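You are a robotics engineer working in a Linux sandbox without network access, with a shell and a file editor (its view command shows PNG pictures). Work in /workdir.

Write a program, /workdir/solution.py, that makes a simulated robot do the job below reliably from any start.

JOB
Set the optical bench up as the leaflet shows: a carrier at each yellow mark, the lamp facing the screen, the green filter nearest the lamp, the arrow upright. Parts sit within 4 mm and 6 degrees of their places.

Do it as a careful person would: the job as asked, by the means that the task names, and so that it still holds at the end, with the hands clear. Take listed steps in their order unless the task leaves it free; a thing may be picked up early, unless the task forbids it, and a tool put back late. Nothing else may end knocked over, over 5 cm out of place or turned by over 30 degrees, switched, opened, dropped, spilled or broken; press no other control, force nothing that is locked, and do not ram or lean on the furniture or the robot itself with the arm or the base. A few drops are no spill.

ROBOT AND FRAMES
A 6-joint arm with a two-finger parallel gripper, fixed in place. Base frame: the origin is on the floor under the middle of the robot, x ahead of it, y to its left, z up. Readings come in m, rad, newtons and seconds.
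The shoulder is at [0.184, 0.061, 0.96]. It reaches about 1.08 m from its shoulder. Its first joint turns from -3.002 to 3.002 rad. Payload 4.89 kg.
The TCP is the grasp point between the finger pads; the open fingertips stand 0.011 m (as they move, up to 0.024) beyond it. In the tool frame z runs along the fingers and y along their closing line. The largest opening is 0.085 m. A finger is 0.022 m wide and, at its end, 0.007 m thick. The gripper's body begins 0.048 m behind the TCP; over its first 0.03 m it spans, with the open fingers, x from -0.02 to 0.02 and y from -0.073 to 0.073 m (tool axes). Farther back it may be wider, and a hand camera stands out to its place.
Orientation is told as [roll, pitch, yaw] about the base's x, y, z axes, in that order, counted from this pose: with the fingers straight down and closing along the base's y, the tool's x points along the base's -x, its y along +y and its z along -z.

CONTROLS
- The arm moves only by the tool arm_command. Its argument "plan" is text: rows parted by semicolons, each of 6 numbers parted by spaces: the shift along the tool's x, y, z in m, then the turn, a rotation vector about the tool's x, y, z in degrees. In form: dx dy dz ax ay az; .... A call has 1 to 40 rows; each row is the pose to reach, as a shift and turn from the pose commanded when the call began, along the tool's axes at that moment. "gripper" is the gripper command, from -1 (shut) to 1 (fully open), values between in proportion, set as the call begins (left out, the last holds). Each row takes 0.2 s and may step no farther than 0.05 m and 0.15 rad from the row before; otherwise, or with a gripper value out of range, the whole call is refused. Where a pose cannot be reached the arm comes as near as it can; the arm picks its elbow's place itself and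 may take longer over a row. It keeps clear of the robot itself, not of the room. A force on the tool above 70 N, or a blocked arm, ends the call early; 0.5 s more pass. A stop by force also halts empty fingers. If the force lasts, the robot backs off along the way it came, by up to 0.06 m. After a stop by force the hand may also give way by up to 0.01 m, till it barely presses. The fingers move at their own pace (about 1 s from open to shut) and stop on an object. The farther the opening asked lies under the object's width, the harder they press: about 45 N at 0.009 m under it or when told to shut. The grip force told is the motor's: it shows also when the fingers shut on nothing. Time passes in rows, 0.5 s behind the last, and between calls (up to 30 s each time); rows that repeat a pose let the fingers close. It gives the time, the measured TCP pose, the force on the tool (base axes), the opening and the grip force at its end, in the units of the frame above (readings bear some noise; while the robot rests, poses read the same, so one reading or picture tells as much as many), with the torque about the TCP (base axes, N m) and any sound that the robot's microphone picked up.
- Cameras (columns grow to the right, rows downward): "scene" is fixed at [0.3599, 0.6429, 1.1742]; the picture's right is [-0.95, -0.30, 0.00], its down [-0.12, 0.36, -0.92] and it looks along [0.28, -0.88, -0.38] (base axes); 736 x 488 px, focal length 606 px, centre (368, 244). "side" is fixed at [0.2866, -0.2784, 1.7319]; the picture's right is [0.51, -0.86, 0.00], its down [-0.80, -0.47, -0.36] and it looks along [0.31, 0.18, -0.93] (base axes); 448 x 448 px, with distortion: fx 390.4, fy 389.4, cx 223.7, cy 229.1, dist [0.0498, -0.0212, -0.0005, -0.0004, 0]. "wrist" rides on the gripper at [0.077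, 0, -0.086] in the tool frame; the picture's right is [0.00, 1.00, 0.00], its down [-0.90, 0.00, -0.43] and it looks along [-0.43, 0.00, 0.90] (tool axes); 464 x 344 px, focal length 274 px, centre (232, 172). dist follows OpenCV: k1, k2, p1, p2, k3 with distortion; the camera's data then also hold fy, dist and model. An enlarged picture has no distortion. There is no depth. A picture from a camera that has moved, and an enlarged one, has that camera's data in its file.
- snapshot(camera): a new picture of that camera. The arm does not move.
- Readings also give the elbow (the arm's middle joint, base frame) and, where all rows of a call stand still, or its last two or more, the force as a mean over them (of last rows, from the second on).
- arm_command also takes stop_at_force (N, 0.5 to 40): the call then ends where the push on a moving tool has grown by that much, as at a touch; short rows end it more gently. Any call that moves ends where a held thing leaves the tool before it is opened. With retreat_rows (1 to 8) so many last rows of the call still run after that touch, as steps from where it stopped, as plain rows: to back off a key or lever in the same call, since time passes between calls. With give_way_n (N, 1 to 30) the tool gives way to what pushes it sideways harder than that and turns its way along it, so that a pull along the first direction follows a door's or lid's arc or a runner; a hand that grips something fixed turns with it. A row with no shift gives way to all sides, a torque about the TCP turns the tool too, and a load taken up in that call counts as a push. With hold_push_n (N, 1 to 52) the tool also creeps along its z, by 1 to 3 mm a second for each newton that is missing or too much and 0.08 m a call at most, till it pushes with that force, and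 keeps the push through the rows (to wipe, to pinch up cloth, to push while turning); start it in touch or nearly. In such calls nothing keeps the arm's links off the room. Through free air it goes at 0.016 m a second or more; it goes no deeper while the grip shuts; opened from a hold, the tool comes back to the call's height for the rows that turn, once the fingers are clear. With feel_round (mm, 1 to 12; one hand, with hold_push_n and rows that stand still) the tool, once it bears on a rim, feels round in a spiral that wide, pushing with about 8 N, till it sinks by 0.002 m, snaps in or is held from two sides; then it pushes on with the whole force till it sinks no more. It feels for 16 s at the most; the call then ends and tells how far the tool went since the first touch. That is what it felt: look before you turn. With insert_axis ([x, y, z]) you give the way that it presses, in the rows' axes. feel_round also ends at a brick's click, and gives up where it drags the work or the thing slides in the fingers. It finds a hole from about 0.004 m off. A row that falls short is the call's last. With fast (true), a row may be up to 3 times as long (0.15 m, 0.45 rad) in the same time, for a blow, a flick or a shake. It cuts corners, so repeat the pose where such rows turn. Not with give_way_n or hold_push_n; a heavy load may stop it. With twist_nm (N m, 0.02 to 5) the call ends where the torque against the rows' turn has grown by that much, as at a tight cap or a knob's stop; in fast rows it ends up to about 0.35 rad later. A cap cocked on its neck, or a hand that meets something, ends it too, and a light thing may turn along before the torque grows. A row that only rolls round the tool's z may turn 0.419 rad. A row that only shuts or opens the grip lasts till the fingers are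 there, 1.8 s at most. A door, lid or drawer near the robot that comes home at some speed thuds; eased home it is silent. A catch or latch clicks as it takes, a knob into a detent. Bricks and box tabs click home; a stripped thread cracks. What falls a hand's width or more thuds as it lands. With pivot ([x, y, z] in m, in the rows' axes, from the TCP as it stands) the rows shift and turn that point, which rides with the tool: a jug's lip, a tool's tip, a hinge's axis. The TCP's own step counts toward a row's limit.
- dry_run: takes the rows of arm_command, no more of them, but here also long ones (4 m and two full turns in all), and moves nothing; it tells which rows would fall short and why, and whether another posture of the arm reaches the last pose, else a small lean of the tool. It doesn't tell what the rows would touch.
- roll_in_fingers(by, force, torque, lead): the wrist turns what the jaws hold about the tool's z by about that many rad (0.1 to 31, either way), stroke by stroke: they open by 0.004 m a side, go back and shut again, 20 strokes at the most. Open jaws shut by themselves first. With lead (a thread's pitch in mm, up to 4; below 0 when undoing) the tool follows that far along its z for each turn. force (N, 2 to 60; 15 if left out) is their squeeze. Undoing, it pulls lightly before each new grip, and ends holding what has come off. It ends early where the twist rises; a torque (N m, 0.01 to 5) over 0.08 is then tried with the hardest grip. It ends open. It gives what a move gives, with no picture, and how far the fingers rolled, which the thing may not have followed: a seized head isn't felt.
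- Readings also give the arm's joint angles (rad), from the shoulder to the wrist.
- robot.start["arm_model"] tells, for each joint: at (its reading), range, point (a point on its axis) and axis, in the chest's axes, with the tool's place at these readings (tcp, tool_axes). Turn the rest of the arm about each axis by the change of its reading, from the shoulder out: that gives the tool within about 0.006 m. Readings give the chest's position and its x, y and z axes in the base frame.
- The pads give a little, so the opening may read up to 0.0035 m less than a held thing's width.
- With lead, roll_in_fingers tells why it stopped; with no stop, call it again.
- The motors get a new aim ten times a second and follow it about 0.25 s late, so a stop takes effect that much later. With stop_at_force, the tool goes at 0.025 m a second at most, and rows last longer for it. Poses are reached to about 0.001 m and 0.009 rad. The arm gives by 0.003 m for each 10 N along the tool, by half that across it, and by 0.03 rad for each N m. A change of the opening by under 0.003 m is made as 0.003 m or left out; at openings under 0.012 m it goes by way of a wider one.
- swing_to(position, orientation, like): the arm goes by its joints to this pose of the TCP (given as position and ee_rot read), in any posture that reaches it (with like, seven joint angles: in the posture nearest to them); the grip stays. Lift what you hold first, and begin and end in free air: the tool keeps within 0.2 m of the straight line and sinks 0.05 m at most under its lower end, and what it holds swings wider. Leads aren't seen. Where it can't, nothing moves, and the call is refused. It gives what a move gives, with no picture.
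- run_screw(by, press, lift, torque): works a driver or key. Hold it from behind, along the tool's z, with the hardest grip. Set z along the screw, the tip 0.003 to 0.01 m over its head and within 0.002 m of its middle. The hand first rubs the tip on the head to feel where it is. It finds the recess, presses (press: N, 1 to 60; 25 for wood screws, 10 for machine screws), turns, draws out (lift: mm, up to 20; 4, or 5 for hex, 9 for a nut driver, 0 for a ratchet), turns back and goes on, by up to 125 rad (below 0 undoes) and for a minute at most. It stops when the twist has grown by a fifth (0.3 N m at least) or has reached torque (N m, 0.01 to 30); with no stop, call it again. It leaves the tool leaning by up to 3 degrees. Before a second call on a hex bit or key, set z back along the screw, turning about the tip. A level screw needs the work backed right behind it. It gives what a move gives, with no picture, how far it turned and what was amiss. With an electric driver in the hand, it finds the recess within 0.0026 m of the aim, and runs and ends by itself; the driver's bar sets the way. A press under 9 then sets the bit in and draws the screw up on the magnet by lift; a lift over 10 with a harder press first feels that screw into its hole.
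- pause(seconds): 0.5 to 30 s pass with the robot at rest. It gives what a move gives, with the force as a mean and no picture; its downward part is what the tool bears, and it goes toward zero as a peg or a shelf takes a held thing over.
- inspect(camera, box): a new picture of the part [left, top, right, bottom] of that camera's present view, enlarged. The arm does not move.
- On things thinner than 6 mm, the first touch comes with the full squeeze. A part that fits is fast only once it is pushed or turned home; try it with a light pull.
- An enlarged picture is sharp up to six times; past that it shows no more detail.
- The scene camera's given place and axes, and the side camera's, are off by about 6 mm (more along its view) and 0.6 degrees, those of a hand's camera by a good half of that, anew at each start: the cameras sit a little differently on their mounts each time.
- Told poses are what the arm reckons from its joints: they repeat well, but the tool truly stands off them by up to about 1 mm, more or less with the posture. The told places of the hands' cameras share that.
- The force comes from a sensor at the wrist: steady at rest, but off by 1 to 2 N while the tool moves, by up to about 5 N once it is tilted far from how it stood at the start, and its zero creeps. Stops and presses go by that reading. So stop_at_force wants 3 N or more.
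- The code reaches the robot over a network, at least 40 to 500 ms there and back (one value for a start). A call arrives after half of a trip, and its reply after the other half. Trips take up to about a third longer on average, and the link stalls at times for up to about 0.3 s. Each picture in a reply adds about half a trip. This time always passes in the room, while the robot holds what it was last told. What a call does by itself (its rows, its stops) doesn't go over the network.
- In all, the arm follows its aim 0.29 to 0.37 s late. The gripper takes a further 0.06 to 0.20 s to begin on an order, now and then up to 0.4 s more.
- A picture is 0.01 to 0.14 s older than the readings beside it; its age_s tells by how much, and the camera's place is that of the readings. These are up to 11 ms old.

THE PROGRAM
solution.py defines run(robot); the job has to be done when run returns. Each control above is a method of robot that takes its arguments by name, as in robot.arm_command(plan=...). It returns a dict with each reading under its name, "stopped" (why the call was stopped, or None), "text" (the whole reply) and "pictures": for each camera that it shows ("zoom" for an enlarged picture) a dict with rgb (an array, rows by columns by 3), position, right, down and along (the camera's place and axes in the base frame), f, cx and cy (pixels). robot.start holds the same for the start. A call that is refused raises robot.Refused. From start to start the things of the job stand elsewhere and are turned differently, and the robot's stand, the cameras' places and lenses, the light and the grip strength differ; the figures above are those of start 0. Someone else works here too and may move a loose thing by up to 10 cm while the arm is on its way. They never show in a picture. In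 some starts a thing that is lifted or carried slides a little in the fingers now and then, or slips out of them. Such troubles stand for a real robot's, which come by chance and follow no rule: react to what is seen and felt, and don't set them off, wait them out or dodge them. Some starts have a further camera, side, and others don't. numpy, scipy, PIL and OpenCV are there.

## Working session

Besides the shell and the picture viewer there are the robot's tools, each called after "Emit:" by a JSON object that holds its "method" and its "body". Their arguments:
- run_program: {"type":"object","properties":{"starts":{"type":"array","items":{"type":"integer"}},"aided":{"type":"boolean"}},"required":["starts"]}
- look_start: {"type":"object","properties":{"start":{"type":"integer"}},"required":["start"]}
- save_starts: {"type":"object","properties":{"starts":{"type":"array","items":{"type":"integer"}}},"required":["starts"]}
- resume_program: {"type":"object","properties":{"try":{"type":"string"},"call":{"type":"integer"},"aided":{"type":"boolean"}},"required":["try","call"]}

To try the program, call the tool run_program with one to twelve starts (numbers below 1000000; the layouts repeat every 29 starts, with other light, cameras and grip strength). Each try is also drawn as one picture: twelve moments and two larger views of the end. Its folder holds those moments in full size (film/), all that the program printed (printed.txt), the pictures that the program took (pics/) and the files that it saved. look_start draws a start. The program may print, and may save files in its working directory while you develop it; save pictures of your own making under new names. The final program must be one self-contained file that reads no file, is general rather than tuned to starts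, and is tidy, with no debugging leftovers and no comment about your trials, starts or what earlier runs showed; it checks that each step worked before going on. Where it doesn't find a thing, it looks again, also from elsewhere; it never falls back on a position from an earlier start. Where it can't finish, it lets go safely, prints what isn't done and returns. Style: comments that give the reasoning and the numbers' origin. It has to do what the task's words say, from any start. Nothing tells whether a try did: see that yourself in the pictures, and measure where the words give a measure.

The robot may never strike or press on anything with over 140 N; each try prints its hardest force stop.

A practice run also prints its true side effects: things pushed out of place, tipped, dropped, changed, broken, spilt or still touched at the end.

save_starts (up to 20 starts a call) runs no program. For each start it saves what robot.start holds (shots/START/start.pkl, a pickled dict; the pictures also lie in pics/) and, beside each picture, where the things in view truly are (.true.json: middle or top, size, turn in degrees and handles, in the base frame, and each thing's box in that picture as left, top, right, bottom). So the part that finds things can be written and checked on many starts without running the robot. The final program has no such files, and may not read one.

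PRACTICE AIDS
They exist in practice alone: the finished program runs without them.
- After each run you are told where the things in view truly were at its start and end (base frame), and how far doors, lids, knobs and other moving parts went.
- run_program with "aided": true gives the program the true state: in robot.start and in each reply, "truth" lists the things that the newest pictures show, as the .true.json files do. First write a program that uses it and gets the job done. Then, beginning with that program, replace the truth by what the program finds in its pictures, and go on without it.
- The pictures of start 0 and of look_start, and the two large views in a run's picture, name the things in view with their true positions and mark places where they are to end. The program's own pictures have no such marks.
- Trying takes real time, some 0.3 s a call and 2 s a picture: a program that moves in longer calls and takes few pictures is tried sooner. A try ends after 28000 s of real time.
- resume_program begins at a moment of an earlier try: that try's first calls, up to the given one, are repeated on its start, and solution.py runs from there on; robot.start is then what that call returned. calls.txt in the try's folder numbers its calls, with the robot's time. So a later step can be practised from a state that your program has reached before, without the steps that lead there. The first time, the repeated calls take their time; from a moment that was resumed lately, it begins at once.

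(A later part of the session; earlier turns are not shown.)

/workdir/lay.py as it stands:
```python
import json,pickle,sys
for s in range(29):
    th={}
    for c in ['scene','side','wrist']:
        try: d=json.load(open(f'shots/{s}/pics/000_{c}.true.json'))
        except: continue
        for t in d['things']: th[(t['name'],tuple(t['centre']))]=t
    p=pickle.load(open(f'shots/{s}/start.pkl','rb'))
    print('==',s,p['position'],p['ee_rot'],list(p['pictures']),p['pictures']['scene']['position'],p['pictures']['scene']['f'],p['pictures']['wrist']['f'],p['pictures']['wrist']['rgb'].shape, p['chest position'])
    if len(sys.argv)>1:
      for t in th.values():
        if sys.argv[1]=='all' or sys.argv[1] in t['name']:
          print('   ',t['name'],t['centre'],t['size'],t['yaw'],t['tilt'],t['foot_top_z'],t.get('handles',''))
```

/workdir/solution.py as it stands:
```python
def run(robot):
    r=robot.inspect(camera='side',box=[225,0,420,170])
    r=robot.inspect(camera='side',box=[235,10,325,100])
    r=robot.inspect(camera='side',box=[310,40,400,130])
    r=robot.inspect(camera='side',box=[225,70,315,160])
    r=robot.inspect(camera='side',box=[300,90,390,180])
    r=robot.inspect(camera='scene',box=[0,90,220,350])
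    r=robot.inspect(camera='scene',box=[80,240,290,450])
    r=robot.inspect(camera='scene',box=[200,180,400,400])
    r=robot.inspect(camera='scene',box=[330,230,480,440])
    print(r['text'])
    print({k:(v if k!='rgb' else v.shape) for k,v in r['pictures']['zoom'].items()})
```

```bash
cd /workdir; ls -R runs/004_start0 | head -50; cat runs/004_start0/printed.txt; python3 lay.py; python3 lay.py lamp | grep -v ==; python3 lay.py frame | grep double;  python3 lay.py 'bench rail' | grep -v ==
```

```text
runs/004_start0:
calls.txt
film
film.png
pics
printed.txt
solution.py

runs/004_start0/film:
00_0s.png
01_0s.png
02_0s.png
03_0s.png
04_0s.png
05_0s.png
06_4s.png
07_4s.png
08_4s.png
09_4s.png
10_4s.png
11_4s.png

runs/004_start0/pics:
000_scene.json
000_scene.png
000_side.json
000_side.png
000_wrist.json
000_wrist.png
001_zoom.json
001_zoom.png
002_zoom.json
002_zoom.png
003_zoom.json
003_zoom.png
004_zoom.json
004_zoom.png
005_zoom.json
005_zoom.png
006_zoom.json
006_zoom.png
007_zoom.json
007_zoom.png
008_zoom.json
008_zoom.png
009_zoom.json
009_zoom.png
2.32 times; it has an f, cx and cy of its own
{'position': array([0.3599, 0.6429, 1.1742]), 'right': array([-0.9531, -0.3028,  0.    ]), 'down': array([-0.1156,  0.3641, -0.9242]), 'along': array([ 0.2798, -0.8808, -0.382 ]), 'f': 1408.1, 'cx': 282.0, 'cy': 32.5, 'age_s': 0.053, 'rgb': (488, 736, 3)}
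== 0 [0.3472, -0.2803, 0.988] [0.0, 0.0, 0.002] ['scene', 'wrist', 'side'] [0.3599 0.6429 1.1742] 606.0 274.4 (344, 464, 3) [-0.0001, -0.0, 0.9602]
== 1 [0.4991, -0.207, 1.038] [0.0, 0.0, 0.0] ['scene', 'wrist', 'side'] [ 0.4041 -1.0842  1.1647] 642.0 274.4 (344, 464, 3) [-0.0001, -0.0001, 0.96]
== 2 [0.5364, -0.1263, 1.0105] [0.002, 0.002, 0.0] ['scene', 'wrist', 'side'] [0.1202 0.7406 1.1577] 670.4 274.4 (344, 464, 3) [0.0001, -0.0001, 0.96]
== 3 [0.4709, -0.0843, 1.045] [-0.001, 0.0, 0.004] ['scene', 'wrist', 'side'] [0.1567 0.6439 1.2198] 597.1 274.4 (344, 464, 3) [0.0001, -0.0001, 0.9598]
== 4 [0.2794, -0.424, 1.0366] [0.0, 0.0, 0.0] ['scene', 'wrist', 'side'] [0.2926 0.4744 1.2262] 630.7 274.4 (344, 464, 3) [-0.0001, -0.0001, 0.9601]
== 5 [0.4331, 0.2152, 1.0413] [0.0, 0.0, 0.0] ['scene', 'wrist', 'side'] [0.431  0.6628 1.2049] 670.4 274.4 (344, 464, 3) [-0.0001, -0.0001, 0.9601]
== 6 [0.3886, -0.2557, 1.0522] [0.0, 0.002, 0.0] ['scene', 'wrist', 'side'] [0.5631 0.8152 1.0999] 630.7 274.4 (344, 464, 3) [-0.0, 0.0, 0.9599]
== 7 [0.5601, 0.0179, 1.0245] [0.0, 0.0, 0.0] ['scene', 'wrist', 'side'] [0.04   0.5124 1.0998] 670.4 274.4 (344, 464, 3) [-0.0, 0.0001, 0.9598]
== 8 [0.3251, -0.3046, 0.9985] [0.001, 0.0, 0.0] ['scene', 'wrist', 'side'] [-0.0727 -1.1938  1.121 ] 670.4 274.4 (344, 464, 3) [0.0001, -0.0001, 0.9602]
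== 9 [0.5607, -0.0115, 1.0774] [0.0, -0.002, 0.0] ['scene', 'wrist', 'side'] [ 0.2244 -0.8383  1.1012] 651.0 274.4 (344, 464, 3) [-0.0, -0.0, 0.96]
== 10 [0.6443, 0.0393, 1.0227] [0.0, 0.0, 0.0] ['scene', 'wrist', 'side'] [ 0.2931 -0.9694  1.1484] 624.9 274.4 (344, 464, 3) [0.0001, -0.0001, 0.9599]
== 11 [0.5584, 0.0485, 1.0761] [0.0, 0.0, -0.001] ['scene', 'wrist', 'side'] [ 0.185  -0.8442  1.0537] 628.8 274.4 (344, 464, 3) [-0.0001, -0.0, 0.9601]
== 12 [0.5297, -0.2064, 1.0621] [-0.002, 0.0, 0.004] ['scene', 'wrist', 'side'] [ 0.2981 -0.8818  1.2672] 661.9 274.4 (344, 464, 3) [-0.0, 0.0001, 0.9599]
== 13 [0.3121, -0.3114, 1.0498] [0.0, 0.002, 0.003] ['scene', 'wrist', 'side'] [0.2957 0.996  1.2858] 670.4 274.4 (344, 464, 3) [-0.0, -0.0, 0.9599]
== 14 [0.5834, 0.1604, 1.0226] [0.0, 0.0, 0.0] ['scene', 'wrist', 'side'] [0.457  0.762  1.1044] 655.8 274.4 (344, 464, 3) [-0.0001, 0.0001, 0.9601]
== 15 [0.4642, 0.2329, 1.0835] [0.0, -0.002, 0.002] ['scene', 'wrist', 'side'] [-0.1159  0.8086  1.3384] 670.4 274.4 (344, 464, 3) [0.0001, -0.0, 0.9599]
== 16 [0.2827, -0.412, 1.0779] [0.0, 0.0, 0.0] ['scene', 'wrist', 'side'] [0.3282 0.6127 1.1817] 670.4 274.4 (344, 464, 3) [-0.0, -0.0001, 0.9599]
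== 17 [0.4808, 0.2624, 0.9952] [0.0, 0.0, 0.0] ['scene', 'wrist', 'side'] [ 0.2619 -0.9338  1.3031] 635.0 274.4 (344, 464, 3) [-0.0001, 0.0001, 0.9599]
== 18 [0.5551, 0.0761, 1.0867] [0.0, 0.0, 0.002] ['scene', 'wrist', 'side'] [0.0175 0.6246 1.1705] 670.4 274.4 (344, 464, 3) [-0.0, 0.0001, 0.9601]
== 19 [0.4339, -0.3984, 1.0924] [0.0, 0.0, 0.0] ['scene', 'wrist', 'side'] [ 0.046  -0.7289  1.093 ] 636.6 274.4 (344, 464, 3) [-0.0001, -0.0001, 0.96]
== 20 [0.4977, -0.0604, 1.054] [-0.005, 0.002, 0.003] ['scene', 'wrist', 'side'] [0.3829 0.5821 1.1906] 670.4 274.4 (344, 464, 3) [-0.0, 0.0, 0.96]
== 21 [0.4124, 0.4627, 1.0947] [0.0, 0.0, 0.002] ['scene', 'wrist', 'side'] [-0.119  -0.9294  1.3578] 670.4 274.4 (344, 464, 3) [0.0, 0.0001, 0.9601]
== 22 [0.5544, -0.3305, 1.0466] [0.0, 0.0, 0.0] ['scene', 'wrist', 'side'] [ 0.3428 -0.9392  1.235 ] 633.9 274.4 (344, 464, 3) [0.0, -0.0, 0.9601]
== 23 [0.4032, -0.3357, 1.0294] [0.002, 0.002, 0.0] ['scene', 'wrist', 'side'] [0.2053 0.4283 1.2419] 630.3 274.4 (344, 464, 3) [-0.0002, 0.0, 0.9601]
== 24 [0.5043, 0.2847, 1.0246] [0.0, 0.0, 0.0] ['scene', 'wrist', 'side'] [ 0.3486 -0.8246  1.2837] 581.7 274.4 (344, 464, 3) [-0.0, 0.0, 0.96]
== 25 [0.5216, -0.3585, 1.0711] [0.0, 0.002, 0.0] ['scene', 'wrist', 'side'] [ 0.5332 -0.9555  1.2742] 564.0 274.4 (344, 464, 3) [0.0, -0.0001, 0.9601]
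== 26 [0.505, -0.1729, 1.0512] [0.0, 0.0, 0.0] ['scene', 'wrist', 'side'] [ 0.0078 -1.1879  1.2669] 670.4 274.4 (344, 464, 3) [-0.0, 0.0, 0.9601]
== 27 [0.556, -0.0712, 1.0804] [0.0, 0.0, 0.0] ['scene', 'wrist', 'side'] [0.2957 0.7107 1.1719] 647.0 274.4 (344, 464, 3) [-0.0001, 0.0, 0.9601]
== 28 [0.472, 0.2676, 1.0354] [0.0, 0.0, 0.0] ['scene', 'wrist', 'side'] [ 0.0569 -0.8061  1.2949] 558.9 274.4 (344, 464, 3) [0.0, -0.0001, 0.9599]
    bench lamp [0.879, -0.007, 0.756] [0.045, 0.062, 0.088] 12.0 74 [0.722, 0.791] 
    bench lamp [0.805, 0.061, 0.765] [0.045, 0.062, 0.088] -152.0 99 [0.735, 0.795] 
    bench lamp [0.779, 0.034, 0.756] [0.045, 0.062, 0.088] 98.0 74 [0.722, 0.791] 
    bench lamp [0.834, 0.009, 0.756] [0.045, 0.062, 0.088] -8.0 74 [0.722, 0.791] 
    bench lamp [0.871, -0.106, 0.756] [0.045, 0.062, 0.088] 36.0 74 [0.722, 0.791] 
    bench lamp [0.923, -0.039, 0.765] [0.045, 0.062, 0.088] 173.0 99 [0.735, 0.795] 
    bench lamp [0.864, 0.2, 0.789] [0.045, 0.062, 0.088] -94.0 3 [0.743, 0.834] 
    bench lamp [0.814, -0.047, 0.756] [0.045, 0.062, 0.088] 67.0 75 [0.722, 0.79] 
    bench lamp [0.768, 0.061, 0.765] [0.045, 0.062, 0.088] -163.0 99 [0.735, 0.795] 
    bench lamp [0.815, -0.029, 0.765] [0.045, 0.062, 0.088] 136.0 99 [0.735, 0.795] 
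    bench lamp [0.833, 0.074, 0.756] [0.045, 0.062, 0.088] -93.0 74 [0.722, 0.791] 
    bench lamp [0.841, 0.082, 0.789] [0.045, 0.062, 0.088] -101.0 3 [0.743, 0.834] 
    bench lamp [0.96, 0.15, 0.756] [0.045, 0.062, 0.088] -1.0 74 [0.722, 0.791] 
    bench lamp [0.879, -0.042, 0.756] [0.045, 0.062, 0.088] 14.0 74 [0.722, 0.791] 
    bench lamp [0.891, -0.027, 0.756] [0.045, 0.062, 0.088] -177.0 74 [0.722, 0.791] 
    bench lamp [0.823, -0.02, 0.758] [0.045, 0.062, 0.088] 19.0 81 [0.728, 0.788] 
    bench lamp [0.863, -0.023, 0.765] [0.045, 0.062, 0.088] -153.0 99 [0.735, 0.795] 
    bench lamp [0.817, 0.026, 0.765] [0.045, 0.062, 0.088] -179.0 99 [0.735, 0.795] 
    bench lamp [0.829, 0.127, 0.756] [0.045, 0.062, 0.088] 7.0 74 [0.722, 0.791] 
    bench lamp [0.927, 0.188, 0.756] [0.045, 0.062, 0.088] -73.0 74 [0.722, 0.791] 
    bench lamp [0.91, -0.135, 0.765] [0.045, 0.062, 0.088] -137.0 99 [0.735, 0.795] 
    bench lamp [0.865, 0.205, 0.789] [0.045, 0.062, 0.088] -105.0 3 [0.743, 0.834] 
    bench lamp [0.943, -0.031, 0.756] [0.045, 0.062, 0.088] 163.0 74 [0.722, 0.791] 
    bench lamp [0.954, -0.036, 0.766] [0.045, 0.062, 0.088] -159.0 101 [0.734, 0.797] 
    bench lamp [0.853, 0.109, 0.756] [0.045, 0.062, 0.088] -123.0 74 [0.722, 0.791] 
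    bench lamp [0.811, 0.171, 0.765] [0.045, 0.062, 0.088] -114.0 99 [0.735, 0.795] 
    bench lamp [0.951, 0.071, 0.765] [0.045, 0.062, 0.088] -174.0 99 [0.735, 0.795] 
    bench lamp [0.857, 0.057, 0.771] [0.045, 0.062, 0.088] 135.0 90 [0.74, 0.802] 
    bench lamp [0.814, 0.014, 0.756] [0.045, 0.062, 0.088] 74.0 74 [0.722, 0.791] 
    double frame [0.646, 0.174, 0.754] [0.059, 0.028, 0.078] 21.0 90 [0.74, 0.768] 
    double frame [0.456, 0.062, 0.754] [0.059, 0.028, 0.078] -148.0 90 [0.74, 0.768] 
    double frame [0.585, 0.279, 0.754] [0.059, 0.028, 0.078] 124.0 90 [0.74, 0.768] 
    double frame [0.611, 0.277, 0.754] [0.059, 0.028, 0.078] -134.0 90 [0.74, 0.768] 
    double frame [0.581, -0.111, 0.775] [0.059, 0.028, 0.078] -15.0 31 [0.735, 0.816] 
    double frame [0.598, -0.123, 0.754] [0.059, 0.028, 0.078] -12.0 90 [0.74, 0.768] 
    double frame [0.689, 0.292, 0.754] [0.059, 0.028, 0.078] 6.0 90 [0.74, 0.768] 
    double frame [0.496, -0.128, 0.754] [0.059, 0.028, 0.078] 33.0 90 [0.74, 0.768] 
    double frame [0.588, 0.286, 0.754] [0.059, 0.028, 0.078] 94.0 90 [0.74, 0.768] 
    double frame [0.665, 0.295, 0.754] [0.059, 0.028, 0.078] 55.0 90 [0.74, 0.768] 
    double frame [0.548, -0.032, 0.754] [0.059, 0.028, 0.078] -41.0 90 [0.74, 0.768] 
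    double frame [0.635, 0.239, 0.754] [0.059, 0.028, 0.078] 91.0 90 [0.74, 0.768] 
    double frame [0.756, 0.252, 0.754] [0.059, 0.028, 0.078] -71.0 90 [0.74, 0.768] 
    double frame [0.532, -0.043, 0.754] [0.059, 0.028, 0.078] -76.0 90 [0.74, 0.768] 
    double frame [0.566, -0.006, 0.754] [0.059, 0.028, 0.078] -60.0 90 [0.74, 0.768] 
    double frame [0.483, -0.105, 0.754] [0.059, 0.028, 0.078] 110.0 90 [0.74, 0.768] 
    double frame [0.534, -0.099, 0.754] [0.059, 0.028, 0.078] -27.0 90 [0.74, 0.768] 
    double frame [0.444, 0.108, 0.754] [0.059, 0.028, 0.078] -40.0 90 [0.74, 0.768] 
    double frame [0.582, 0.301, 0.754] [0.059, 0.028, 0.078] -142.0 90 [0.74, 0.768] 
    double frame [0.615, 0.062, 0.754] [0.059, 0.028, 0.078] 61.0 90 [0.74, 0.768] 
    double frame [0.592, -0.276, 0.754] [0.059, 0.028, 0.078] 72.0 90 [0.74, 0.768] 
    double frame [0.718, 0.354, 0.754] [0.059, 0.028, 0.078] -104.0 90 [0.74, 0.768] 
    double frame [0.584, -0.005, 0.754] [0.059, 0.028, 0.078] -26.0 90 [0.74, 0.768] 
    double frame [0.681, 0.09, 0.754] [0.059, 0.028, 0.078] -165.0 90 [0.74, 0.768] 
    double frame [0.656, 0.283, 0.754] [0.059, 0.028, 0.078] -22.0 90 [0.74, 0.768] 
    double frame [0.464, -0.15, 0.754] [0.059, 0.028, 0.078] 13.0 90 [0.74, 0.768] 
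    double frame [0.75, 0.139, 0.754] [0.059, 0.028, 0.078] 82.0 90 [0.74, 0.768] 
    double frame [0.738, 0.283, 0.754] [0.059, 0.028, 0.078] 89.0 90 [0.74, 0.768] 
    double frame [0.609, 0.21, 0.754] [0.059, 0.028, 0.078] -56.0 90 [0.74, 0.768] 
    bench rail [0.686, -0.149, 0.757] [0.51, 0.1, 0.034] -90.0 0 [0.74, 0.774] 
    bench rail [0.641, -0.18, 0.757] [0.51, 0.1, 0.034] -90.0 0 [0.74, 0.774] 
    bench rail [0.582, -0.083, 0.757] [0.51, 0.1, 0.034] 89.0 0 [0.74, 0.774] 
    bench rail [0.648, -0.142, 0.757] [0.51, 0.1, 0.034] -91.0 0 [0.74, 0.774] 
    bench rail [0.704, -0.187, 0.757] [0.51, 0.1, 0.034] -91.0 0 [0.74, 0.774] 
    bench rail [0.752, -0.139, 0.757] [0.51, 0.1, 0.034] -92.0 0 [0.74, 0.774] 
    bench rail [0.741, -0.052, 0.757] [0.51, 0.1, 0.034] -90.0 0 [0.74, 0.774] 
    bench rail [0.636, -0.132, 0.757] [0.51, 0.1, 0.034] -93.0 0 [0.74, 0.774] 
    bench rail [0.601, -0.103, 0.757] [0.51, 0.1, 0.034] -90.0 0 [0.74, 0.774] 
    bench rail [0.646, -0.057, 0.757] [0.51, 0.1, 0.034] -87.0 0 [0.74, 0.774] 
    bench rail [0.646, -0.133, 0.757] [0.51, 0.1, 0.034] -90.0 0 [0.74, 0.774] 
    bench rail [0.7, -0.143, 0.757] [0.51, 0.1, 0.034] -90.0 0 [0.74, 0.774] 
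    bench rail [0.757, -0.137, 0.757] [0.51, 0.1, 0.034] -90.0 0 [0.74, 0.774] 
    bench rail [0.702, -0.094, 0.757] [0.51, 0.1, 0.034] -91.0 0 [0.74, 0.774] 
    bench rail [0.696, -0.061, 0.757] [0.51, 0.1, 0.034] -90.0 0 [0.74, 0.774] 
    bench rail [0.651, -0.162, 0.757] [0.51, 0.1, 0.034] -89.0 0 [0.74, 0.774] 
    bench rail [0.692, -0.195, 0.757] [0.51, 0.1, 0.034] -92.0 0 [0.74, 0.774] 
    bench rail [0.644, -0.177, 0.757] [0.51, 0.1, 0.034] -92.0 0 [0.74, 0.774] 
    bench rail [0.643, -0.055, 0.757] [0.51, 0.1, 0.034] -91.0 0 [0.74, 0.774] 
    bench rail [0.745, -0.024, 0.757] [0.51, 0.1, 0.034] -91.0 0 [0.74, 0.774] 
    bench rail [0.746, -0.198, 0.757] [0.51, 0.1, 0.034] -91.0 0 [0.74, 0.774] 
    bench rail [0.721, -0.06, 0.757] [0.51, 0.1, 0.034] -90.0 0 [0.74, 0.774] 
    bench rail [0.761, -0.194, 0.757] [0.51, 0.1, 0.034] -90.0 0 [0.74, 0.774] 
    bench rail [0.801, -0.22, 0.757] [0.51, 0.1, 0.034] -89.0 0 [0.74, 0.774] 
    bench rail [0.645, -0.062, 0.757] [0.51, 0.1, 0.034] 91.0 0 [0.74, 0.774] 
    bench rail [0.652, -0.119, 0.757] [0.51, 0.1, 0.034] -88.0 0 [0.74, 0.774] 
    bench rail [0.782, -0.282, 0.757] [0.51, 0.1, 0.034] 91.0 0 [0.74, 0.774] 
    bench rail [0.698, -0.098, 0.757] [0.51, 0.1, 0.034] -90.0 0 [0.74, 0.774] 
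    bench rail [0.63, -0.206, 0.757] [0.51, 0.1, 0.034] -88.0 0 [0.74, 0.774] 
```

View /workdir/runs/004_start0/pics/001_zoom.png

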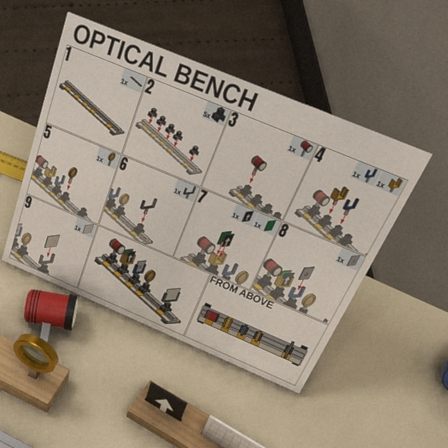

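View /workdir/runs/004_start0/pics/006_zoom.png

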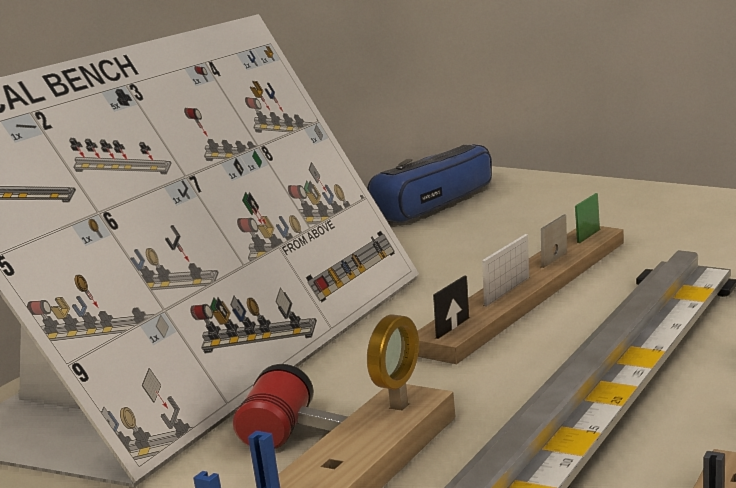

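View /workdir/runs/004_start0/pics/007_zoom.png

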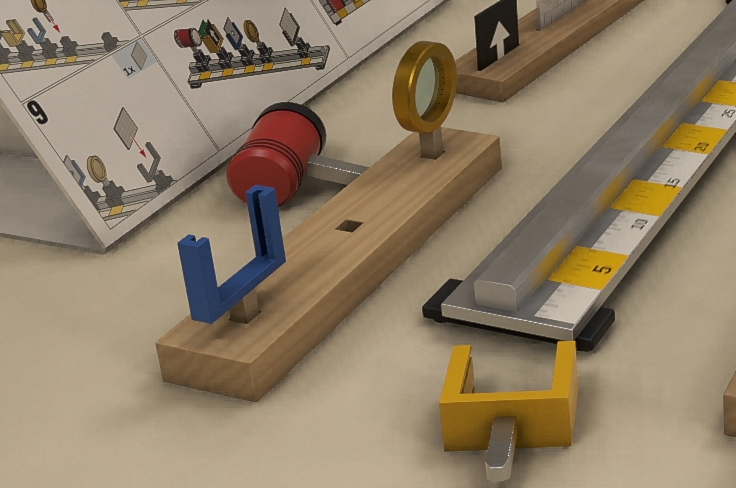

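View /workdir/runs/004_start0/pics/008_zoom.png

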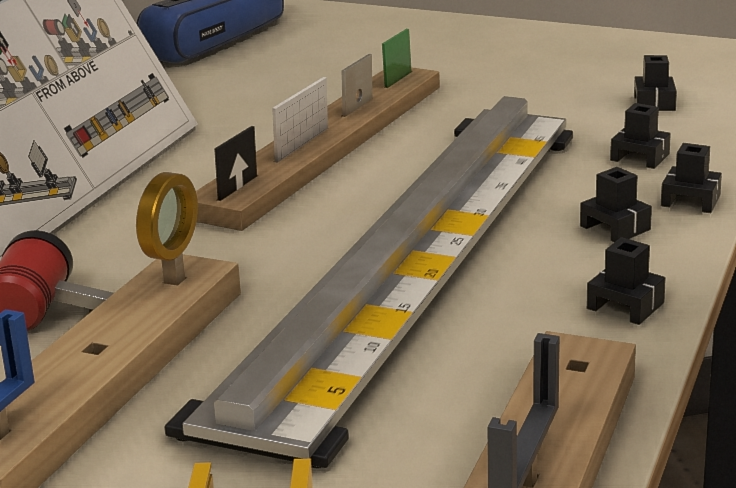

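View /workdir/runs/004_start0/film.png

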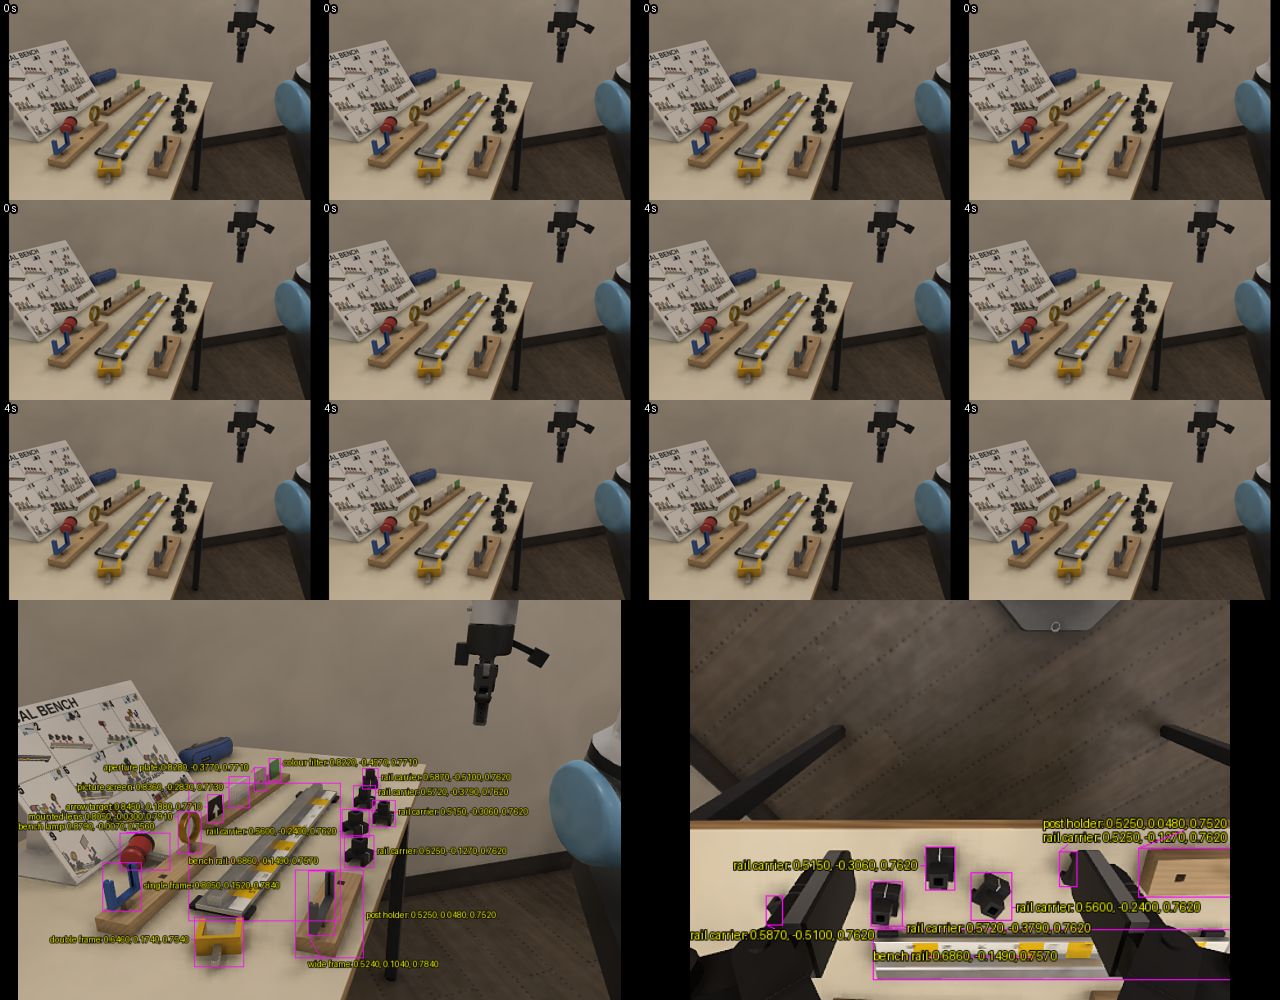

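```bash
cd /workdir; cat > lib0.py <<'E'
import numpy as np, cv2, time
from scipy.spatial.transform import Rotation as Rot
R0=np.diag([-1.,1.,-1.])
def rot_of(e): return Rot.from_euler('xyz',e).as_matrix()@R0
def eul_of(R): return Rot.from_matrix(R@R0).as_euler('xyz')
def Rz(a): return Rot.from_euler('z',a,degrees=True).as_matrix()
def Ry(a): return Rot.from_euler('y',a,degrees=True).as_matrix()
def Rx(a): return Rot.from_euler('x',a,degrees=True).as_matrix()
class Arm:
    def __init__(s,robot):
        s.r=robot; s.last=robot.start
        s.p=np.array(robot.start['position']); s.R=rot_of(robot.start['ee_rot'])
    def rows(s,way,step=0.04,astep=0.13):
        out=[];p,R=s.p,s.R
        for q,Q in way:
            q=np.array(q,float)
            rv=Rot.from_matrix(R.T@Q).as_rotvec()
            n=int(max(1,np.ceil(np.linalg.norm(q-p)/step),np.ceil(np.linalg.norm(rv)/astep)))
            for i in range(1,n+1): out.append((p+(q-p)*i/n,R@Rot.from_rotvec(rv*i/n).as_matrix()))
            p,R=q,Q
        return out
    def text(s,rows):
        return ';'.join(' '.join('%.5f'%v for v in np.r_[s.R.T@(q-s.p),np.degrees(Rot.from_matrix(s.R.T@Q).as_rotvec())]) for q,Q in rows)
    def go(s,way,step=0.04,astep=0.13,hold=0,**kw):
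        rows=s.rows(way,step,astep); rows+=[rows[-1]]*hold
        while rows:
            c,rows=rows[:40],rows[40:]
            r=s.r.arm_command(plan=s.text(c),**kw); s.last=r
            s.p,s.R=c[-1]
            if r['stopped']:
                s.p=np.array(r['position']); s.R=rot_of(r['ee_rot']); break
        return r
E
cat lib0.py > solution.py; cat >> solution.py <<'E'
def run(robot):
    a=Arm(robot)
    for bx in [[225,0,335,110],[305,30,415,140],[220,55,330,165],[290,75,400,185]]:
        robot.inspect(camera='side',box=bx)
    r=a.go([([0.6,0.0,1.05],R0)]); print(r['text']); print(r.keys(), r['pictures'].keys())
    R=Ry(-35)@R0
    r=a.go([([0.75,0.0,1.02],R)]); print(r['text'])
    r=robot.snapshot(camera='wrist'); print(r['text'])
    for bx in [[80,40,240,160],[230,40,390,160],[80,130,240,250],[230,130,390,250]]:
        robot.inspect(camera='wrist',box=bx)
E
```

```text
(no output)
```

Emit:
{"method": "run_program", "body": {"starts": [0]}}

```text
start 0: the program ran to its end; ended at 9 s after 11 calls; force stops 0; side effects: none; picture: runs/005_start0/film.png
truly, at the start (base frame, m): bench rail middle [0.686, -0.149, 0.757], turned -90.0 degrees; rail carrier middle [0.525, -0.127, 0.762], turned 75.0 degrees; rail carrier middle [0.56, -0.24, 0.762], turned 59.0 degrees; rail carrier middle [0.515, -0.306, 0.762], turned -92.0 degrees; rail carrier middle [0.572, -0.379, 0.762], turned -99.0 degrees; rail carrier middle [0.587, -0.51, 0.762], turned -163.0 degrees; single frame middle [0.805, 0.152, 0.784], turned -90.0 degrees; bench lamp middle [0.879, -0.007, 0.756], turned 12.0 degrees; mounted lens middle [0.805, -0.03, 0.791], turned -90.0 degrees; wide frame middle [0.524, 0.104, 0.784], turned -89.0 degrees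; double frame middle [0.646, 0.174, 0.754], turned 21.0 degrees; arrow target middle [0.845, -0.188, 0.771], turned -95.0 degrees; picture screen middle [0.836, -0.283, 0.773], turned -95.0 degrees; aperture plate middle [0.828, -0.377, 0.771], turned -95.0 degrees; colour filter middle [0.822, -0.457, 0.771], turned -95.0 degrees; post holder middle [0.525, 0.048, 0.752], turned -89.0 degrees
truly, at the end (base frame, m): bench rail middle [0.686, -0.149, 0.757], turned -90.0 degrees; rail carrier middle [0.525, -0.127, 0.762], turned 75.0 degrees; rail carrier middle [0.56, -0.24, 0.762], turned 59.0 degrees; rail carrier middle [0.515, -0.306, 0.762], turned -92.0 degrees; rail carrier middle [0.572, -0.379, 0.762], turned -99.0 degrees; rail carrier middle [0.587, -0.51, 0.762], turned -163.0 degrees; single frame middle [0.805, 0.152, 0.784], turned -90.0 degrees; bench lamp middle [0.879, -0.007, 0.756], turned 12.0 degrees; mounted lens middle [0.805, -0.03, 0.791], turned -90.0 degrees; wide frame middle [0.524, 0.104, 0.784], turned -89.0 degrees; double frame middle [0.646, 0.174, 0.754], turned 21.0 degrees; arrow target middle [0.845, -0.188, 0.771], turned -95.0 degrees; picture screen middle [0.836, -0.283, 0.773], turned -95.0 degrees; aperture plate middle [0.828, -0.377, 0.771], turned -95.0 degrees; colour filter middle [0.822, -0.457, 0.771], turned -95.0 degrees; post holder middle [0.805, 0.06, 0.752], turned -90.0 degrees
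t: 4.5
position: [0.6001, 0.0003, 1.0504]
ee_rot: [-0.002, 0.002, 0.002]
contact_force: [0.2, -0.2, -0.6]
ft_torque: [0.02, 0.02, -0.02]
finger_gap: 0.0853
finger_force: 0.1
joint angles: [-0.25, 0.099, 0.0, 1.703, 1.801, 1.574, -0.25]
elbow: [0.1029, -0.004, 1.3829]
joints allow a turn about the tool's z of: [3.316, -2.793]
chest position: [0.0, -0.0, 0.9602]
chest axes: [[1.0, 0.0001, 0.0], [-0.0001, 1.0, 0.0], [0.0, 0.0, 1.0]]
dict_keys(['stopped', 'text', 't', 'position', 'ee_rot', 'contact_force', 'ft_torque', 'finger_gap', 'finger_force', 'joint angles', 'elbow', "joints allow a turn about the tool's z of", 'chest position', 'chest axes', 'pictures']) dict_keys([])
t: 6.4
position: [0.7498, -0.0005, 1.0204]
ee_rot: [0.005, -0.607, -0.003]
contact_force: [-1.0, 0.0, 0.7]
ft_torque: [0.01, -0.07, 0.02]
finger_gap: 0.0853
finger_force: 0.1
joint angles: [-0.248, 0.281, 0.0, 1.84, 2.712, 1.428, -0.202]
elbow: [0.1761, -0.022, 1.3681]
joints allow a turn about the tool's z of: [3.142, -2.793]
chest position: [-0.0001, -0.0, 0.9602]
chest axes: [[1.0, 0.0, 0.0], [0.0, 1.0, 0.0], [0.0, 0.0, 1.0]]
taken
```

```bash
cd /workdir; cat > mont.py <<'E'
import sys,cv2,numpy as np
# mont.py out cols scale files...
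out=sys.argv[1];cols=int(sys.argv[2]);sc=float(sys.argv[3]);ims=[cv2.imread(f) for f in sys.argv[4:]]
ims=[cv2.resize(i,None,fx=sc,fy=sc,interpolation=cv2.INTER_AREA if sc<1 else cv2.INTER_CUBIC) for i in ims]
h=max(i.shape[0] for i in ims);w=max(i.shape[1] for i in ims);rows=-(-len(ims)//cols)
M=np.zeros((rows*h,cols*w,3),np.uint8)
for k,i in enumerate(ims):
    M[k//cols*h:k//cols*h+i.shape[0],k%cols*w:k%cols*w+i.shape[1]]=i
    cv2.putText(M,sys.argv[4+k].split('/')[-1][:3],(k%cols*w+3,k//cols*h+14),0,0.45,(0,255,255),1)
cv2.imwrite(out,M)
E
ls runs/005_start0/pics/*.png; python3 mont.py /tmp/a.png 2 1.5 runs/005_start0/pics/00[1-4]_zoom.png;  python3 mont.py /tmp/b.png 3 1 runs/005_start0/pics/00[7-9]*.png runs/005_start0/pics/01*.png
```

```text
runs/005_start0/pics/000_scene.png
runs/005_start0/pics/000_side.png
runs/005_start0/pics/000_wrist.png
runs/005_start0/pics/001_zoom.png
runs/005_start0/pics/002_zoom.png
runs/005_start0/pics/003_zoom.png
runs/005_start0/pics/004_zoom.png
runs/005_start0/pics/008_wrist.png
runs/005_start0/pics/009_zoom.png
runs/005_start0/pics/010_zoom.png
runs/005_start0/pics/011_zoom.png
runs/005_start0/pics/012_zoom.png
```

View /tmp/a.png

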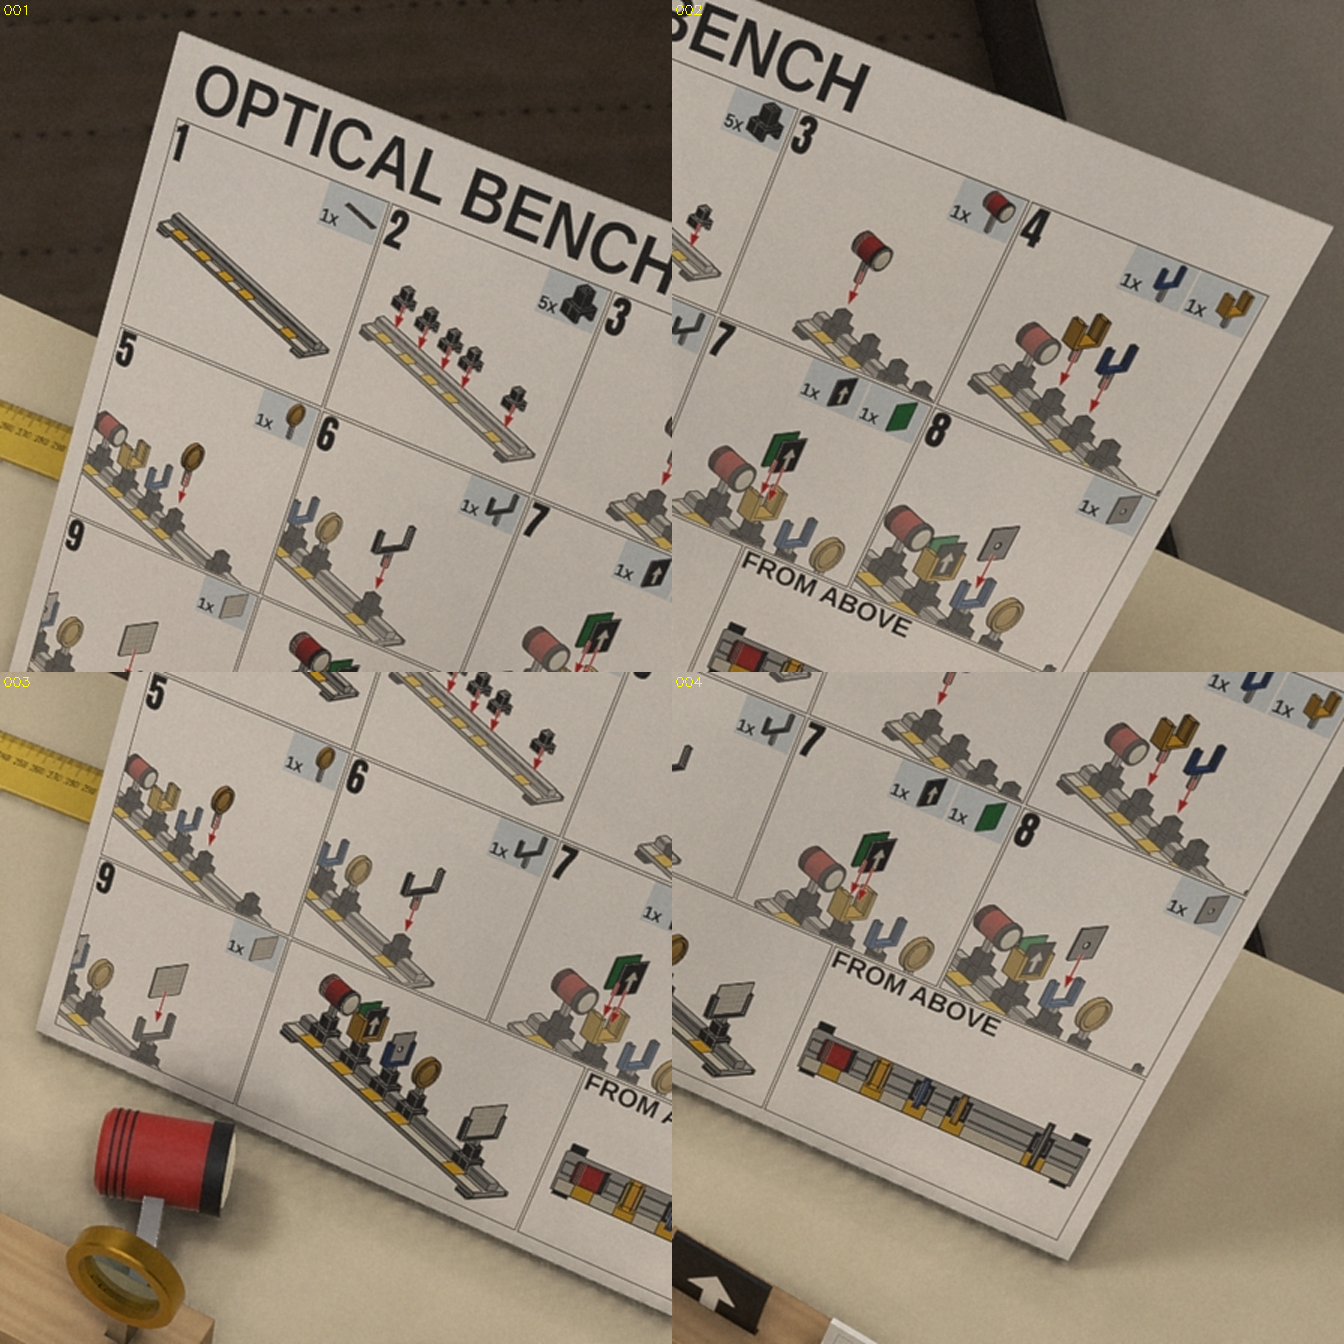

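View /tmp/b.png

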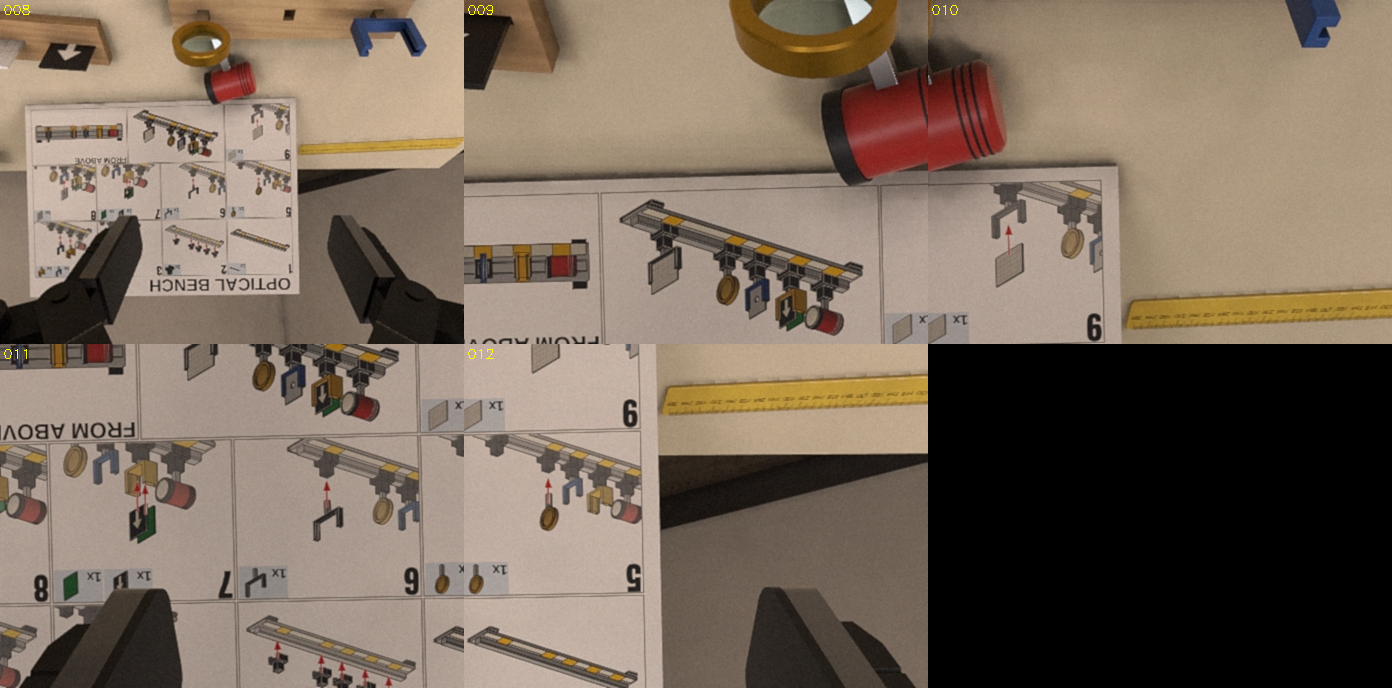

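```bash
cd /workdir; python3 mont.py /tmp/a.png 4 0.9 $(for s in 1 2 3 4 5 6 7 8 9 10 11 12; do echo shots/$s/pics/000_side.png; done); python3 mont.py /tmp/b.png 4 0.9 $(for s in 13 14 15 16 17 18 19 20 21 22 23 24 25 26 27 28; do echo shots/$s/pics/000_side.png; done); python3 lay.py arrow | grep -v ==
```

```text
    arrow target [0.845, -0.188, 0.771] [0.05, 0.003, 0.056] -95.0 2 [0.743, 0.799] 
    arrow target [0.805, -0.204, 0.771] [0.05, 0.003, 0.056] -98.0 2 [0.743, 0.799] 
    arrow target [0.722, -0.147, 0.771] [0.05, 0.003, 0.056] -81.0 2 [0.743, 0.799] 
    arrow target [0.766, -0.12, 0.771] [0.05, 0.003, 0.056] -87.0 2 [0.743, 0.799] 
    arrow target [0.814, -0.242, 0.771] [0.05, 0.003, 0.056] -85.0 2 [0.743, 0.799] 
    arrow target [0.886, -0.178, 0.771] [0.05, 0.003, 0.056] -82.0 2 [0.743, 0.799] 
    arrow target [0.843, -0.106, 0.771] [0.05, 0.003, 0.056] -90.0 2 [0.743, 0.799] 
    arrow target [0.767, -0.221, 0.771] [0.05, 0.003, 0.056] -78.0 2 [0.743, 0.799] 
    arrow target [0.735, -0.095, 0.771] [0.05, 0.003, 0.056] -84.0 2 [0.743, 0.799] 
    arrow target [0.757, -0.123, 0.771] [0.05, 0.003, 0.056] -89.0 2 [0.743, 0.799] 
    arrow target [0.8, -0.157, 0.771] [0.05, 0.003, 0.056] -86.0 2 [0.743, 0.799] 
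    arrow target [0.802, -0.134, 0.771] [0.05, 0.003, 0.056] -83.0 2 [0.743, 0.799] 
    arrow target [0.88, -0.156, 0.771] [0.05, 0.003, 0.056] -91.0 2 [0.743, 0.799] 
    arrow target [0.822, -0.131, 0.771] [0.05, 0.003, 0.056] -88.0 2 [0.743, 0.799] 
    arrow target [0.802, -0.146, 0.771] [0.05, 0.003, 0.056] -92.0 2 [0.743, 0.799] 
    arrow target [0.833, -0.184, 0.771] [0.05, 0.003, 0.056] -101.0 2 [0.743, 0.799] 
    arrow target [0.841, -0.261, 0.771] [0.05, 0.003, 0.056] -99.0 2 [0.743, 0.799] 
    arrow target [0.775, -0.261, 0.771] [0.05, 0.003, 0.056] -93.0 2 [0.743, 0.799] 
    arrow target [0.828, -0.104, 0.771] [0.05, 0.003, 0.056] -98.0 2 [0.743, 0.799] 
    arrow target [0.921, -0.044, 0.771] [0.05, 0.003, 0.056] -105.0 2 [0.743, 0.799] 
    arrow target [0.857, -0.286, 0.771] [0.05, 0.003, 0.056] -82.0 2 [0.743, 0.799] 
    arrow target [0.896, 0.025, 0.771] [0.05, 0.003, 0.056] -91.0 2 [0.743, 0.799] 
    arrow target [0.872, -0.243, 0.771] [0.05, 0.003, 0.056] -88.0 2 [0.743, 0.799] 
    arrow target [0.914, -0.266, 0.771] [0.05, 0.003, 0.056] -84.0 2 [0.743, 0.799] 
    arrow target [0.802, -0.09, 0.771] [0.05, 0.003, 0.056] -102.0 2 [0.743, 0.799] 
    arrow target [0.765, -0.109, 0.771] [0.05, 0.003, 0.056] -90.0 2 [0.743, 0.799] 
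    arrow target [0.9, -0.281, 0.771] [0.05, 0.003, 0.056] -93.0 2 [0.743, 0.799] 
    arrow target [0.874, -0.101, 0.771] [0.05, 0.003, 0.056] -99.0 2 [0.743, 0.799] 
    arrow target [0.768, -0.151, 0.771] [0.05, 0.003, 0.056] -79.0 2 [0.743, 0.799] 
```

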